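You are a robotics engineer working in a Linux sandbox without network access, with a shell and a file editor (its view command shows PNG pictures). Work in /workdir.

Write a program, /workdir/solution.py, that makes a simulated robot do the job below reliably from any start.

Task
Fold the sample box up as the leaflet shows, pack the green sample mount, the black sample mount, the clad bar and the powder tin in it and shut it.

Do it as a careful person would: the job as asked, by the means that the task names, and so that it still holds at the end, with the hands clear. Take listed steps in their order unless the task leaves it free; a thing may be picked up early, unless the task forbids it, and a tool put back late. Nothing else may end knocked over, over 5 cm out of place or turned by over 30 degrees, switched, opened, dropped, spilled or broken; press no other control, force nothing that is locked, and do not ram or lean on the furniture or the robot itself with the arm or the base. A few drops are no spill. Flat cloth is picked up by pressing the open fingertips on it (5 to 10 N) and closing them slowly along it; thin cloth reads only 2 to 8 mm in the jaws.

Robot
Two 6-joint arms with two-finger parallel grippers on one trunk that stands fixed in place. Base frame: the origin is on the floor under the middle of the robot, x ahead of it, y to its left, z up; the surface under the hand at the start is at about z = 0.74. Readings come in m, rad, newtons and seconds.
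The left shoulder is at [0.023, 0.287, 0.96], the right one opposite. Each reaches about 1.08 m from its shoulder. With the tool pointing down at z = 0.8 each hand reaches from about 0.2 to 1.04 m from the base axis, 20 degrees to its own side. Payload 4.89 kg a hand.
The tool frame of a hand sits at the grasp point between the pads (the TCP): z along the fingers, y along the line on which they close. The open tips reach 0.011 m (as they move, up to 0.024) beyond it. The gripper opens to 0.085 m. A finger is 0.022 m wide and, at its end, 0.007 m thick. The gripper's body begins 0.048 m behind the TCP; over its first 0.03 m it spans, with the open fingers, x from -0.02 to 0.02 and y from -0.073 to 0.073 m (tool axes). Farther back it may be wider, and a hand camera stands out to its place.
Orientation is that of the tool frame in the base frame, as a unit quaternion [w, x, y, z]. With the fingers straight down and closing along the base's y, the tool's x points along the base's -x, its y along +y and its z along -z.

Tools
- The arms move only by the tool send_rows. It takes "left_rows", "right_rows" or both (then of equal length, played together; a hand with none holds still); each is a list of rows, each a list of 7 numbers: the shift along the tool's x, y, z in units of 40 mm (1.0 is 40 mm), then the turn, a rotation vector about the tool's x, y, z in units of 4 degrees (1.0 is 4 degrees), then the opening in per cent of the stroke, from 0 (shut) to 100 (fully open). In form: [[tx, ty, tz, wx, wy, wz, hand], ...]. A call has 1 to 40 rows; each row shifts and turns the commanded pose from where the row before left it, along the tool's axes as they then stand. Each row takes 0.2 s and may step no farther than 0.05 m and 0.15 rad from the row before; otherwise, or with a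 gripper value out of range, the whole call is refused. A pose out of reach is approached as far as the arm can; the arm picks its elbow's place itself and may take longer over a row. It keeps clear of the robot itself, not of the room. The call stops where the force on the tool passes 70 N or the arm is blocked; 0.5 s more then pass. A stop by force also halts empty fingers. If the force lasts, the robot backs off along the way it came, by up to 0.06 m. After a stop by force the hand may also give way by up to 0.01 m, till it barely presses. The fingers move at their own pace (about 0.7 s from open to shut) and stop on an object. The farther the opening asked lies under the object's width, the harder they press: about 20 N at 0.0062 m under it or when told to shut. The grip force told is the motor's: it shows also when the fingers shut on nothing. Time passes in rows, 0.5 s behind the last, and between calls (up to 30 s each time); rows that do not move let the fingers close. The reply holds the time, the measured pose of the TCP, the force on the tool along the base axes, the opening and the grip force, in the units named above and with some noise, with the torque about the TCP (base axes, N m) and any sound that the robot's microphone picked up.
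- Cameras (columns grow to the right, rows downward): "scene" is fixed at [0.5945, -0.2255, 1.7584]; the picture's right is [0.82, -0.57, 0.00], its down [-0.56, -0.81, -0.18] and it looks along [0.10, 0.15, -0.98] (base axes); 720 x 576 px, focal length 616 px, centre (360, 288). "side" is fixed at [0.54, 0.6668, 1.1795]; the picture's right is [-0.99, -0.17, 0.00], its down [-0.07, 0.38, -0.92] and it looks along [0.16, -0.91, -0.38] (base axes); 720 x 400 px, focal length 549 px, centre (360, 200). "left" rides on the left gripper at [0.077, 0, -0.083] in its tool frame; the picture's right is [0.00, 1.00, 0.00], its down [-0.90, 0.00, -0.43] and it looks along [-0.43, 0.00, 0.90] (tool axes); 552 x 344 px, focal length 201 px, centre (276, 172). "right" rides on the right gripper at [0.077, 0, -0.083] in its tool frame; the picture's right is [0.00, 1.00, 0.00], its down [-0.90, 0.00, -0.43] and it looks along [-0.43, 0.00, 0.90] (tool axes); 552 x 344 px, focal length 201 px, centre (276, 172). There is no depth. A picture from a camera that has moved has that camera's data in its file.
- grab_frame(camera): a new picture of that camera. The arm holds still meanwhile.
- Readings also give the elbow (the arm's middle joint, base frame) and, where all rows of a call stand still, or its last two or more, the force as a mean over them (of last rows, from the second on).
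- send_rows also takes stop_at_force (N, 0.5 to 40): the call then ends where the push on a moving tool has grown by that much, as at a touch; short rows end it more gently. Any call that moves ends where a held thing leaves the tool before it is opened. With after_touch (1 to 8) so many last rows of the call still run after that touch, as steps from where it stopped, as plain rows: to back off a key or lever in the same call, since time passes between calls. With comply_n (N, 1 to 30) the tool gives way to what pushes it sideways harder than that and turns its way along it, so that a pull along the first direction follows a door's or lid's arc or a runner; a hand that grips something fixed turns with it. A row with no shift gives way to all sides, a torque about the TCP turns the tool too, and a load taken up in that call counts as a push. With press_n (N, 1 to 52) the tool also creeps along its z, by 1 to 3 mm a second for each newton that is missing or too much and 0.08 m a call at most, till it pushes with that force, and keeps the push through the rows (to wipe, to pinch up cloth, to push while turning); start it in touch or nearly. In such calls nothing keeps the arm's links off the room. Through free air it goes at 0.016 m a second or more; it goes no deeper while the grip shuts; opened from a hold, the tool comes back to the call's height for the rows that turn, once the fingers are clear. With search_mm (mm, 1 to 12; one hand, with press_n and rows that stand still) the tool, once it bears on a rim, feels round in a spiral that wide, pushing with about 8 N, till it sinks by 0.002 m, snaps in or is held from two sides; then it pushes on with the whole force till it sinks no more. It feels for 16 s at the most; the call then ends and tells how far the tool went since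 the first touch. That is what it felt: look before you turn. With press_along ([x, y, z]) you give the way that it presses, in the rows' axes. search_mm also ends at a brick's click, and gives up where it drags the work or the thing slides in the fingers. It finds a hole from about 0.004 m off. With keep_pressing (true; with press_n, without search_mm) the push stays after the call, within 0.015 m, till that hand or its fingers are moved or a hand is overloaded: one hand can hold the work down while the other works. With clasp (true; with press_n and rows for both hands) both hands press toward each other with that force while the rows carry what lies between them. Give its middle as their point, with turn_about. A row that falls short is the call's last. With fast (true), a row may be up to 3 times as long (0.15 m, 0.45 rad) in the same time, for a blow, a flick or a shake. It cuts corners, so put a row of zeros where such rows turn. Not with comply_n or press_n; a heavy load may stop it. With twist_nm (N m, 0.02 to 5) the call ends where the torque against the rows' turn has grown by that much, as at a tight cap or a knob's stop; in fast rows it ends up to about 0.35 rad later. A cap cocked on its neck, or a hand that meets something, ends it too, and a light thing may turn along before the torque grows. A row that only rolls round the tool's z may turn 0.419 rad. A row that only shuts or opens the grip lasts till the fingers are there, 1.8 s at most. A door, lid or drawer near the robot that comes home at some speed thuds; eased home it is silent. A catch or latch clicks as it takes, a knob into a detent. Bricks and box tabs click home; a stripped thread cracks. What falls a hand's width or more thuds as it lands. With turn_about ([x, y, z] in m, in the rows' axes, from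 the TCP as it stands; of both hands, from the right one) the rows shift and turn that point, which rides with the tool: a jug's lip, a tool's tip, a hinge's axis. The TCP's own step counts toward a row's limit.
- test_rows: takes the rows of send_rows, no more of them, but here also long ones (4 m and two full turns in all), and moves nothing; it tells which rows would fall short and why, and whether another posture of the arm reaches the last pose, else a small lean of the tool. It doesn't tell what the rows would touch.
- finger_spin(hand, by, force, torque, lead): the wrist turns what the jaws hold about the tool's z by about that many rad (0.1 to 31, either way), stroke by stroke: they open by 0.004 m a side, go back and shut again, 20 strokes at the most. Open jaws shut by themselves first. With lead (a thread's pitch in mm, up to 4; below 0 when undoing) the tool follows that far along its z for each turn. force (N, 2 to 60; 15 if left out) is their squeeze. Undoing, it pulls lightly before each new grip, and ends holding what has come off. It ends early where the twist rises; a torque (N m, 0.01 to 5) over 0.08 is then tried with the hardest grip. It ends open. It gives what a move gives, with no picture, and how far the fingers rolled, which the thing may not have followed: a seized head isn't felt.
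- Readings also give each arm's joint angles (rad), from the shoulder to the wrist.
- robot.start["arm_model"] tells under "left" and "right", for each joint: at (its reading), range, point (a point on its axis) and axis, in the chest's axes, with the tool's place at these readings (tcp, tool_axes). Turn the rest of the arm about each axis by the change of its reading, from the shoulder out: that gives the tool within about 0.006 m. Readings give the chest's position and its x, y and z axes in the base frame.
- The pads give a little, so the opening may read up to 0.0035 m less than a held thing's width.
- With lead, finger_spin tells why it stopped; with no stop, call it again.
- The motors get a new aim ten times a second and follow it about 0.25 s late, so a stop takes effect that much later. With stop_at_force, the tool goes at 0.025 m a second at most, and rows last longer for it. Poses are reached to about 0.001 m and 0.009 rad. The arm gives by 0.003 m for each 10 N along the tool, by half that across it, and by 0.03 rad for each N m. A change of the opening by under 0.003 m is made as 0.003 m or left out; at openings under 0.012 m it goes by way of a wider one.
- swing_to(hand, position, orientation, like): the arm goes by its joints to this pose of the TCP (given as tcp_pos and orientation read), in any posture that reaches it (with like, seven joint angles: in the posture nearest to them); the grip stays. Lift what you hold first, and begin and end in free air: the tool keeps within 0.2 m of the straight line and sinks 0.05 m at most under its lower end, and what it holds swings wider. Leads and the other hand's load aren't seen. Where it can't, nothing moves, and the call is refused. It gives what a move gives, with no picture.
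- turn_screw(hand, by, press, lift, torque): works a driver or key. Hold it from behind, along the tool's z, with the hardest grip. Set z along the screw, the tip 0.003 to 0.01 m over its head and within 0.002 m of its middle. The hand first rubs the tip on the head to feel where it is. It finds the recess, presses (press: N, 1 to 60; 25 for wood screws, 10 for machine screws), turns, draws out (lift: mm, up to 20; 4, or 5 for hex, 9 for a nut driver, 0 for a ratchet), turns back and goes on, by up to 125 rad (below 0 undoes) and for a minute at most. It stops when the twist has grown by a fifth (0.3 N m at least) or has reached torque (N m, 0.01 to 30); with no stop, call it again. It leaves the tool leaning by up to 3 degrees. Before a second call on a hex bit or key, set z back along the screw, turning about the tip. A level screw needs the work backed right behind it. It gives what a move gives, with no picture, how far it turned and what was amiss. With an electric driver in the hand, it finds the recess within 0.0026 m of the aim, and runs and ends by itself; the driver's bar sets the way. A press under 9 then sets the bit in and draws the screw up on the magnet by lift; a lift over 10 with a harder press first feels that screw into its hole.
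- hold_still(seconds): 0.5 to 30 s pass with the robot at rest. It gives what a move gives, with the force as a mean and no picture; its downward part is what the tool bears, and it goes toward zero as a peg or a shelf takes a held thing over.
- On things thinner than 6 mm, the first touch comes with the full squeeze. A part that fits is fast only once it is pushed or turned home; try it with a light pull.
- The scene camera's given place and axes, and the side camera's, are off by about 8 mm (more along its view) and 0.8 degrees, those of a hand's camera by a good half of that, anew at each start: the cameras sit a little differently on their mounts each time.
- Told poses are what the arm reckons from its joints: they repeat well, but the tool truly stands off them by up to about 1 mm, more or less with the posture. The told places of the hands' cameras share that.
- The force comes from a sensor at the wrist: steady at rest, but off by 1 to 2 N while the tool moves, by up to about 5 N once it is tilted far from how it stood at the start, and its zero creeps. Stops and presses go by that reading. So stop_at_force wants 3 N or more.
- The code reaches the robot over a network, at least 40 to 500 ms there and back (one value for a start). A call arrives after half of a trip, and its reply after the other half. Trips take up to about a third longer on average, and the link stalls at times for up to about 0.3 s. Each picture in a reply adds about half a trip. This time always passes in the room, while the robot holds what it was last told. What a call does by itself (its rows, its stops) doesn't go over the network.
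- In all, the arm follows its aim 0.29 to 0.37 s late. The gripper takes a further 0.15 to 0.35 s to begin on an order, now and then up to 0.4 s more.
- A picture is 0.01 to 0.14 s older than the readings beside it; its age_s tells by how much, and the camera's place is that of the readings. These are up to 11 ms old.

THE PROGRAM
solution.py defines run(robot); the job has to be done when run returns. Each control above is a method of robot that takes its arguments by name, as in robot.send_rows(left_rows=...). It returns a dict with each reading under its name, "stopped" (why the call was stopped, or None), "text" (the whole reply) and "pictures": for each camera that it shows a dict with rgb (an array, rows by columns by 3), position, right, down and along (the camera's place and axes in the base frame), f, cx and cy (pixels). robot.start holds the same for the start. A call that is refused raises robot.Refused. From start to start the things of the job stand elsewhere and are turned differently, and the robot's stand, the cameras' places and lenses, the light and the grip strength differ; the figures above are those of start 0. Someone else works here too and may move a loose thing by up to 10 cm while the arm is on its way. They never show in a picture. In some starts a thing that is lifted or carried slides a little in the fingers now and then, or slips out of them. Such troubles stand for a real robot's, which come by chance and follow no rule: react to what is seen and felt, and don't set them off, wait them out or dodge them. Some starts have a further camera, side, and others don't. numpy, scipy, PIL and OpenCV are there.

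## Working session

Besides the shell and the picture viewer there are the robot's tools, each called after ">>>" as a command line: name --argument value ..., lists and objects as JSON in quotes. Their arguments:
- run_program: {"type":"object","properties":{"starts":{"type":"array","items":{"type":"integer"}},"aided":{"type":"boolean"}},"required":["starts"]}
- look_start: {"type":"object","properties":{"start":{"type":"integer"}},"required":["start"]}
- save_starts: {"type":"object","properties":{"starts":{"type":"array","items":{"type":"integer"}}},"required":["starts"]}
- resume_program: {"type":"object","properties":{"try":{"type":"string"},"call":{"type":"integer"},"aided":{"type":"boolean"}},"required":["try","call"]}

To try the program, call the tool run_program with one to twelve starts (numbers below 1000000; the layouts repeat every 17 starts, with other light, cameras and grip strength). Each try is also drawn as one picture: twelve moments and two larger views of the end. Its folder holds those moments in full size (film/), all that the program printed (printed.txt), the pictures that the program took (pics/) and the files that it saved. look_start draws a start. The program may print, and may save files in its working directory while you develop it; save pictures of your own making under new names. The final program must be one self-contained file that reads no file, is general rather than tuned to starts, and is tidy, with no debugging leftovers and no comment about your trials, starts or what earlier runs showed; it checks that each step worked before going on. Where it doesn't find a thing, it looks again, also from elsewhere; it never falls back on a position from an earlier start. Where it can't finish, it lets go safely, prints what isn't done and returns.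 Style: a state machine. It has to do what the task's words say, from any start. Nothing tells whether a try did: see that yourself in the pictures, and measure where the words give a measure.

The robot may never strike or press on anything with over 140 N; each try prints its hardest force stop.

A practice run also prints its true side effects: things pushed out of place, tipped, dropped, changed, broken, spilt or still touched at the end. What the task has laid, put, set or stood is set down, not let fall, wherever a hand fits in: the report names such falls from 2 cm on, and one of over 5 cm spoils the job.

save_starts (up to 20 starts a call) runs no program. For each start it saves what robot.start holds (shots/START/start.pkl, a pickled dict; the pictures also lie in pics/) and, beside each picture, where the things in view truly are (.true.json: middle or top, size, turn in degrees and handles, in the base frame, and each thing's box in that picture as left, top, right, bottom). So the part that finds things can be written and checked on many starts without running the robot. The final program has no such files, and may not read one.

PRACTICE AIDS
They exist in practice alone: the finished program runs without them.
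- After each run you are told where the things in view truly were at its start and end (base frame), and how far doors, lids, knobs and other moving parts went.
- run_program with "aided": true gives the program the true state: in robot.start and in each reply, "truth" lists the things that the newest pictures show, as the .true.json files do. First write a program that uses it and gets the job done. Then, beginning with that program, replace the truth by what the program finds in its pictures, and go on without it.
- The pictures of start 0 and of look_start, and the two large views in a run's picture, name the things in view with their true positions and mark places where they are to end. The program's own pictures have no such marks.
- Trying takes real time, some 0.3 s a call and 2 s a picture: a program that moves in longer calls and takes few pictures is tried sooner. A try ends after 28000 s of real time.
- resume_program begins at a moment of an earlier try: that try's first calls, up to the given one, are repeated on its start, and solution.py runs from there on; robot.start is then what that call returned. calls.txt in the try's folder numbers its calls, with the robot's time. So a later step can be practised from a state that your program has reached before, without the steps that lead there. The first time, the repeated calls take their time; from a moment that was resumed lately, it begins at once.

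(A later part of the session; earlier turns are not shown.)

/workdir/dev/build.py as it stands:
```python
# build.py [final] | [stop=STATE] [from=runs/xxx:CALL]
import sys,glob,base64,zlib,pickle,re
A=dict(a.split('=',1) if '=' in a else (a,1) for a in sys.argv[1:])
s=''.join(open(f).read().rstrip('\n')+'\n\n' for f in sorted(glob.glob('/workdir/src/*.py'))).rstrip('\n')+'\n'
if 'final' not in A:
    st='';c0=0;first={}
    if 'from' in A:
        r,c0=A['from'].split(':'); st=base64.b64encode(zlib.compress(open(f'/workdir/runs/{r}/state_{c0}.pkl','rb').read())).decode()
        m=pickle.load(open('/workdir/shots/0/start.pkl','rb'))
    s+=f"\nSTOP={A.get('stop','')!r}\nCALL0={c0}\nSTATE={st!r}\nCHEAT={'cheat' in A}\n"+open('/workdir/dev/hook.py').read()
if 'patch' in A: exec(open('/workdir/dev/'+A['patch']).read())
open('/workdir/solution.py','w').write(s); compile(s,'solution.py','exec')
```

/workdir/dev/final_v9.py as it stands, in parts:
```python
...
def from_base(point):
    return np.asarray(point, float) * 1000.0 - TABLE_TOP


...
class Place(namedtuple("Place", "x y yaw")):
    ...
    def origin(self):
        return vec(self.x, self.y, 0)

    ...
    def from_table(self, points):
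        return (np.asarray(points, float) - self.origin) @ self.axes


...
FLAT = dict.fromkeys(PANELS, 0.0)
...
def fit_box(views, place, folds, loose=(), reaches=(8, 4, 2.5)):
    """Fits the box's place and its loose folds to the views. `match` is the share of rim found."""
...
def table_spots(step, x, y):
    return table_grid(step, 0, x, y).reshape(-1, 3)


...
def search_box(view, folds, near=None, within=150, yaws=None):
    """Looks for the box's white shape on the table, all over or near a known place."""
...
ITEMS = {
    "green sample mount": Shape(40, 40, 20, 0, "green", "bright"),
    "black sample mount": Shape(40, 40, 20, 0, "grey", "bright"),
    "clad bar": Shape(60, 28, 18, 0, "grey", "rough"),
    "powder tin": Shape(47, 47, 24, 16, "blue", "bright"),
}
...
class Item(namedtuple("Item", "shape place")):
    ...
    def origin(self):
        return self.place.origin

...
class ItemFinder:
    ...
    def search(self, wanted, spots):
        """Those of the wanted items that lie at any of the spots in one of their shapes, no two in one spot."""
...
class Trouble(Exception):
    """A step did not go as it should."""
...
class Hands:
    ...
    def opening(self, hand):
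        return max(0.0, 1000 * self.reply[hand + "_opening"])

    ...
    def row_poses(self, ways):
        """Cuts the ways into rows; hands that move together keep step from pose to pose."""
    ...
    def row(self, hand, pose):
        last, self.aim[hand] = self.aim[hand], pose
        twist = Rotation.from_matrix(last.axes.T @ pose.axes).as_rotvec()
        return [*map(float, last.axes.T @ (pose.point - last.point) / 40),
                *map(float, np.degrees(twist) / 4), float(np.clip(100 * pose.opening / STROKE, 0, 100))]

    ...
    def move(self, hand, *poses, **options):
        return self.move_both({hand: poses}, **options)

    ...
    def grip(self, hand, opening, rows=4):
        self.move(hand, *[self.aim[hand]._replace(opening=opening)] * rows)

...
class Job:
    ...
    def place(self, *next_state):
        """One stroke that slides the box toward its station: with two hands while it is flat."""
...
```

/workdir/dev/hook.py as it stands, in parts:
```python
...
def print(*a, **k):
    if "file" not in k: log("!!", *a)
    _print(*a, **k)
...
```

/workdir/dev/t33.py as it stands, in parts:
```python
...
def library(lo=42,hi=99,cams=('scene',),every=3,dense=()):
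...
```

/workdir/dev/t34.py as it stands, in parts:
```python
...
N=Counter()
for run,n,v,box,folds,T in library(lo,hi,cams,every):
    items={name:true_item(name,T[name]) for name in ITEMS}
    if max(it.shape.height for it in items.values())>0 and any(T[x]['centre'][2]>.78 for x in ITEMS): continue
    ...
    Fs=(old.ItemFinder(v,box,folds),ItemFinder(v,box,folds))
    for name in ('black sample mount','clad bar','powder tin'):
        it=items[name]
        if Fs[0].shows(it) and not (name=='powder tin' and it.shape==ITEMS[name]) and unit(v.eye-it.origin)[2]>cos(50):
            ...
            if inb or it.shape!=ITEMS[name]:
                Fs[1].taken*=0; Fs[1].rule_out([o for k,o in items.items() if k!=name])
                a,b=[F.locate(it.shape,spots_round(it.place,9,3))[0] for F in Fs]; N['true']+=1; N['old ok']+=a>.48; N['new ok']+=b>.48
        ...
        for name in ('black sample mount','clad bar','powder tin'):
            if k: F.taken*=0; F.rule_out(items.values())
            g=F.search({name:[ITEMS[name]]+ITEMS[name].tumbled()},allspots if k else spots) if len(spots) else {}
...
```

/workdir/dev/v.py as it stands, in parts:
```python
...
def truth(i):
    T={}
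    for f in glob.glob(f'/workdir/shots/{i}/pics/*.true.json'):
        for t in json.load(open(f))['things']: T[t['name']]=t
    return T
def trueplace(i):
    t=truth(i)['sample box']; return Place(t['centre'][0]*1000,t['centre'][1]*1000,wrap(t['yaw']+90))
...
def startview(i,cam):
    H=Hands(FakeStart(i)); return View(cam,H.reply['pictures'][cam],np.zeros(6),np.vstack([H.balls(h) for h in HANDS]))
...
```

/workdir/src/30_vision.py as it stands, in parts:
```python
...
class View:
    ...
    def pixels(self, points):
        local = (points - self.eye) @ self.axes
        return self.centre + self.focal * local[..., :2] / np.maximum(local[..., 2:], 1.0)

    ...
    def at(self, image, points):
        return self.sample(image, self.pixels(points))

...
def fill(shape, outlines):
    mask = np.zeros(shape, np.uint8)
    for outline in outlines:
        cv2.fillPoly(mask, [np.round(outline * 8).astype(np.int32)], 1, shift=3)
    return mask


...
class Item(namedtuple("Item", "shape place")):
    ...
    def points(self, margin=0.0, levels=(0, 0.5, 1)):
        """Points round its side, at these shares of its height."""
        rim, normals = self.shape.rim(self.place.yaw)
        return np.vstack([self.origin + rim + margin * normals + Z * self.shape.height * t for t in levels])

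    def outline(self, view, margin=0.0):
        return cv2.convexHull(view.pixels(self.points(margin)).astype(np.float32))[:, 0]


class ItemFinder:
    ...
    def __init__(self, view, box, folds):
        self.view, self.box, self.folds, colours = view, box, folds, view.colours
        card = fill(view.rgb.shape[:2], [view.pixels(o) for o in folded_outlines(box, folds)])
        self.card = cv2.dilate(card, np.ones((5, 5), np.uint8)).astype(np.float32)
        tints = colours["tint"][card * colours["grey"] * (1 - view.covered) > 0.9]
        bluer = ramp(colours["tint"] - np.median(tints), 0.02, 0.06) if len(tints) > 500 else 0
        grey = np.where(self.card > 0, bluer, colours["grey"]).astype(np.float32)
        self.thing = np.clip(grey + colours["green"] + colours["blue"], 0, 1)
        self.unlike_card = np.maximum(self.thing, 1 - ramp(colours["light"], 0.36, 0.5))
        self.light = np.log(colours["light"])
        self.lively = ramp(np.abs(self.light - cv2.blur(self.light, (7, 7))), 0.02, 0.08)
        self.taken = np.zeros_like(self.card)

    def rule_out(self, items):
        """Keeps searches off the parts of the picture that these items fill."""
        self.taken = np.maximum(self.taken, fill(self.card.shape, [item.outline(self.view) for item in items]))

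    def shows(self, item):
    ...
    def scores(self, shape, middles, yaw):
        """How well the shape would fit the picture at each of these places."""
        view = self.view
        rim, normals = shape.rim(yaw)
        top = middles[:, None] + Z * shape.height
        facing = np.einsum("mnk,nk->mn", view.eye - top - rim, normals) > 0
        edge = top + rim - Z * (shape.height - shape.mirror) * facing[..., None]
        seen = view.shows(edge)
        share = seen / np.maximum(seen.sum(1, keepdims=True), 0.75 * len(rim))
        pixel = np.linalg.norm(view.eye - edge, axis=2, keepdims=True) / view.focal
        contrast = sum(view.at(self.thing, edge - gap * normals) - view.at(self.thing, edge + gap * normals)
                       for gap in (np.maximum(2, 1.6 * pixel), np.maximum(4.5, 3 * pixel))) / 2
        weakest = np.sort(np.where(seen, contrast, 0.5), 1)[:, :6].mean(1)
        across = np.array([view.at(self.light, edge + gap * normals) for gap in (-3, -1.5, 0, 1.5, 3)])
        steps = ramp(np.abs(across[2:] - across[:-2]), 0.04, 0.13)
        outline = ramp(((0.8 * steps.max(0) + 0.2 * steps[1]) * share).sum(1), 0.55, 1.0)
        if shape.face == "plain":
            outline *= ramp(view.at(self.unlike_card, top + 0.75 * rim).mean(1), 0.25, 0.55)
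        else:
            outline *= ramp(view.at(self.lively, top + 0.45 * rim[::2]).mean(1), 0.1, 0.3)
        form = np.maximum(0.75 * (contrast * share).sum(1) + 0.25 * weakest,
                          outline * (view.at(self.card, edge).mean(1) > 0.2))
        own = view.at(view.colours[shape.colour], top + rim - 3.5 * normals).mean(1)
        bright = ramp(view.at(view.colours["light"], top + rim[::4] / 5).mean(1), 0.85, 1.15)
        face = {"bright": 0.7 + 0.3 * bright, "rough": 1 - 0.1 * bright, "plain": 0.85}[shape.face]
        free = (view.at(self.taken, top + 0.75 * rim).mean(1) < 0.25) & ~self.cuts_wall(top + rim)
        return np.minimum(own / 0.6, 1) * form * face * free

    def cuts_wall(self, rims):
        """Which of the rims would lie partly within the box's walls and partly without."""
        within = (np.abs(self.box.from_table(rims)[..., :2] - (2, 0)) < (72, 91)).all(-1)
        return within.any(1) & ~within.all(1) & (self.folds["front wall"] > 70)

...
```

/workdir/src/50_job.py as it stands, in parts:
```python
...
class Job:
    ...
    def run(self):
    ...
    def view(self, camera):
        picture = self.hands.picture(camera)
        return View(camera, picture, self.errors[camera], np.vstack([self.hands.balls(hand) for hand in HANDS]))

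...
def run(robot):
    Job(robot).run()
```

View /workdir/dev/o.png

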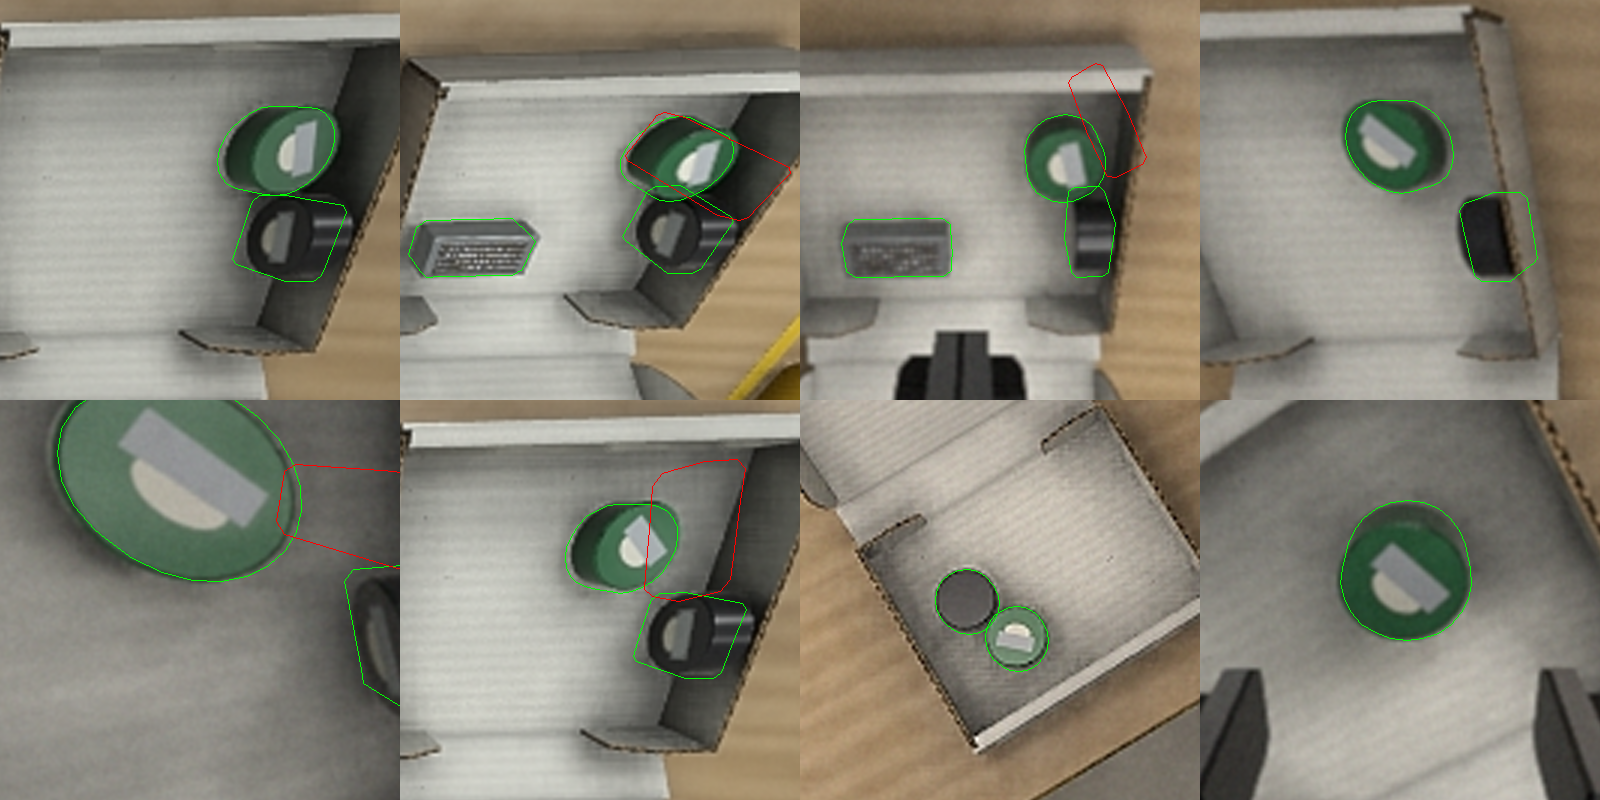

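```bash
cd /workdir && python3 - <<'EOF'
def sub(f,a,b):
    s=open(f).read(); assert s.count(a)==1,(f,a,s.count(a)); open(f,'w').write(s.replace(a,b))
V='src/30_vision.py'
sub(V,'''        self.taken = np.zeros_like(self.card)

    def rule_out(self, items):
        """Keeps searches off the parts of the picture that these items fill."""
        self.taken = np.maximum(self.taken, fill(self.card.shape, [item.outline(self.view) for item in items]))
''','''        self.taken, self.stood_on = np.zeros((2, *card.shape), np.float32)

    def rule_out(self, items):
        """Keeps searches off the parts of the picture that these items fill, and off the ground under them."""
        for mask, levels in ((self.taken, (0, 1)), (self.stood_on, [0])):
            mask[fill(mask.shape, [item.outline(self.view, 0, levels) for item in items]) > 0] = 1
''')
sub(V,'''    def outline(self, view, margin=0.0):
        return cv2.convexHull(view.pixels(self.points(margin)).astype(np.float32))[:, 0]
''','''    def outline(self, view, margin, levels=(0, 1)):
        return cv2.convexHull(view.pixels(self.points(margin, levels)).astype(np.float32))[:, 0]
''')
sub(V,'''        free = (view.at(self.taken, top + 0.75 * rim).mean(1) < 0.25) & ~self.cuts_wall(top + rim)
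        return np.minimum(own / 0.6, 1) * form * face * free
''','''        free = view.at(self.taken, top + 0.75 * rim).mean(1) < 0.25
        free &= view.at(self.stood_on, middles[:, None] + rim - 6 * normals).max(1) < 0.5
        return np.minimum(own / 0.6, 1) * form * face * (free & ~self.cuts_wall(top + rim))
''')
s=open('/workdir/dev/t34.py').read()
s=s.replace("Fs[1].taken*=0;","Fs[1].taken*=0; Fs[1].stood_on*=0;").replace("if k: F.taken*=0;","if k: F.taken*=0; F.stood_on*=0;")
s=s.replace("        for name in ('black sample mount','clad bar','powder tin'):\n            if k:","        for name in ('black sample mount','clad bar')*k:\n            if k:")
s=s.replace("library(lo,hi,cams,every):","library(lo,hi,cams,every):\n    if run[:3]=='059' and n>460: continue")
open('/workdir/dev/t34.py','w').write(s)
EOF
export OMP_NUM_THREADS=1 OPENBLAS_NUM_THREADS=1; (timeout 570 python3 dev/t34.py scene 42 70 4 > dev/a.txt 2>&1 &  timeout 570 python3 dev/t34.py left,right 59 70 5 > dev/b.txt 2>&1; wait); cat dev/a.txt dev/b.txt
```

```text
056_start104 435 scene | clad * t  0 0.45>0.55 
060_start109 413 scene | black* t180 0.85>0.65 
060_start109 552 scene | black* t180 0.85>0.72 
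Counter({'searches': 136, 'true': 109, 'new ok': np.int64(109), 'old ok': np.int64(107), ('false', 1): 0})
059_start109 450 left  | powde  t180 0.50>0.50  [NEW clad  h60 [-53.  77.] 0.00]
059_start109 457 right | powde  t180 0.53>0.53  [NEW black h34 [-53.  67.] 0.00] [NEW clad  h60 [-55.  63.] 0.00]
060_start109 400 right  [NEW clad  h18 [-32.  69.] 0.00]
060_start109 405 left   [NEW black h34 [54. 79.] 0.00] [NEW clad  h60 [-16.  68.] 0.00]
060_start109 506 left  | clad   t 90 0.32>0.32 
060_start109 514 right  [NEW clad  h28 [  50. -102.] 0.00]
061_start104 476 left  | clad   t 90 0.44>0.44 
061_start104 506 left  | clad   t 90 0.44>0.44 
061_start104 518 left  | clad   t 90 0.44>0.44 
061_start104 531 left  | clad   t 90 0.36>0.36 
061_start104 543 left  | clad   t 90 0.36>0.36 
061_start104 556 left  | clad   t 90 0.35>0.35 
061_start104 569 left  | clad   t 90 0.36>0.36 
061_start104 581 left  | clad   t 90 0.36>0.36 
062_start104 476 left  | clad   t180 0.55>0.55 
062_start104 482 right  [NEW clad  h60 [ -90. -106.] 0.00]
062_start104 509 left   [NEW clad  h60 [ 84. -64.] 0.00]
062_start104 513 left   [NEW clad  h60 [ 84. -64.] 0.00]
062_start104 728 left   [NEW clad  h60 [  -6. -144.] 0.00]
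063_start104 489 left  | clad   t 90 0.36>0.36 
063_start104 499 left  | clad   t 90 0.44>0.44 
063_start104 509 left  | clad   t 90 0.37>0.37 
063_start104 520 left  | clad   t 90 0.36>0.36 
063_start104 530 left  | clad   t 90 0.37>0.37 
063_start104 540 left  | clad   t 90 0.36>0.36 
063_start104 550 left  | clad   t 90 0.44>0.44 
063_start104 561 left  | clad   t 90 0.44>0.44 
063_start104 571 left  | clad   t 90 0.36>0.36 
064_start104 555 left   [NEW clad  h18 [-31. -63.] 0.00]
Counter({'searches': 252, 'true': 195, 'new ok': np.int64(177), 'old ok': np.int64(175), ('false', 1): 12})
```

```bash
cd /workdir && cat > dev/t37.py <<'EOF'
exec(open('/workdir/dev/v.py').read())
import importlib.util
sp=importlib.util.spec_from_file_location('old','/workdir/dev/final_v9.py'); old=importlib.util.module_from_spec(sp); sp.loader.exec_module(old)
N=Counter()
for i in sorted(map(int,os.listdir('/workdir/shots')))[int(sys.argv[1])::2]:
    v=startview(i,'scene'); T=truth(i); box=trueplace(i); p=search_box(v,FLAT,box,40,[box.yaw])
    if p is None: continue
    f=fit_box([v],p,FLAT); v.eye+=box.origin-f.place.origin
    c=from_base(T['outer cone']['centre']); spots=table_spots(4,(c[0]-230,c[0]+270),(c[1]-910,min(c[1]+20,450)))
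    R=[F(v,box,FLAT).search({n:[ITEMS[n]] for n in ITEMS},spots) for F in (old.ItemFinder,ItemFinder)]
    for n in ITEMS:
        e=[np.linalg.norm(r[n].origin[:2]-from_base(T[n]['centre'])[:2]) if n in r else -1 for r in R]
        N['old',0<=e[0]<8]+=1; N['new',0<=e[1]<8]+=1
        if abs(e[0]-e[1])>1 or e[1]>8: print(i,n,np.round(e,1))
print(N)
EOF
export OMP_NUM_THREADS=1 OPENBLAS_NUM_THREADS=1; (timeout 570 python3 dev/t37.py 0 > dev/a.txt 2>&1 &  timeout 570 python3 dev/t37.py 1 > dev/b.txt 2>&1; wait); cat dev/a.txt dev/b.txt
cat > dev/p_drop2.py <<'EOF'
a='''        if hands.move(hand, *poses, holding=True) or hands.opening(hand) < grasp.width - 6:
'''
assert s.count(a)==1
s=s.replace(a,'''        if len(way) > 1 and name not in self.fallen and not (np.abs(self.box.from_table(place.origin)[:2]) < 95).all():
            rng = np.random.default_rng(int(abs(place.x * 1000 + place.y * 77))); y = rng.uniform(%s)
            rows = [row[hand] for row in hands.row_poses({hand: poses})]
            k = max(j for j, p in enumerate(rows) if abs(self.box.from_table(p.point)[1]) > y or j == 0)
            g, e = rows[k], rows[min(k + 1, len(rows) - 1)]; a, b = (abs(self.box.from_table(p.point)[1]) for p in (g, e))
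            at = g._replace(point=g.point + np.clip((a - y) / max(a - b, 1), 0, 1) * (e.point - g.point))
            hands.move(hand, *rows[:k + 1], at)
            hands.grip(hand, grasp.width + 8); self.carrying = None; self.fallen.add(name)
            raise Trouble(f"dropped for the test at {y:.0f}")
'''%A['range']+a)
EOF
python3 dev/build.py patch=p_drop2.py range=55,125
```

```text
8 clad bar [15.7 15.7]
18 green sample mount [8. 8.]
24 clad bar [12.7 12.7]
24 powder tin [14. 14.]
32 clad bar [8.7 8.7]
Counter({('old', np.True_): 101, ('new', np.True_): 101, ('old', np.False_): 7, ('new', np.False_): 7})
25 clad bar [27.4 27.4]
143 powder tin [8.2 8.2]
Counter({('old', np.True_): 97, ('new', np.True_): 97, ('old', False): 11, ('new', False): 11})
```

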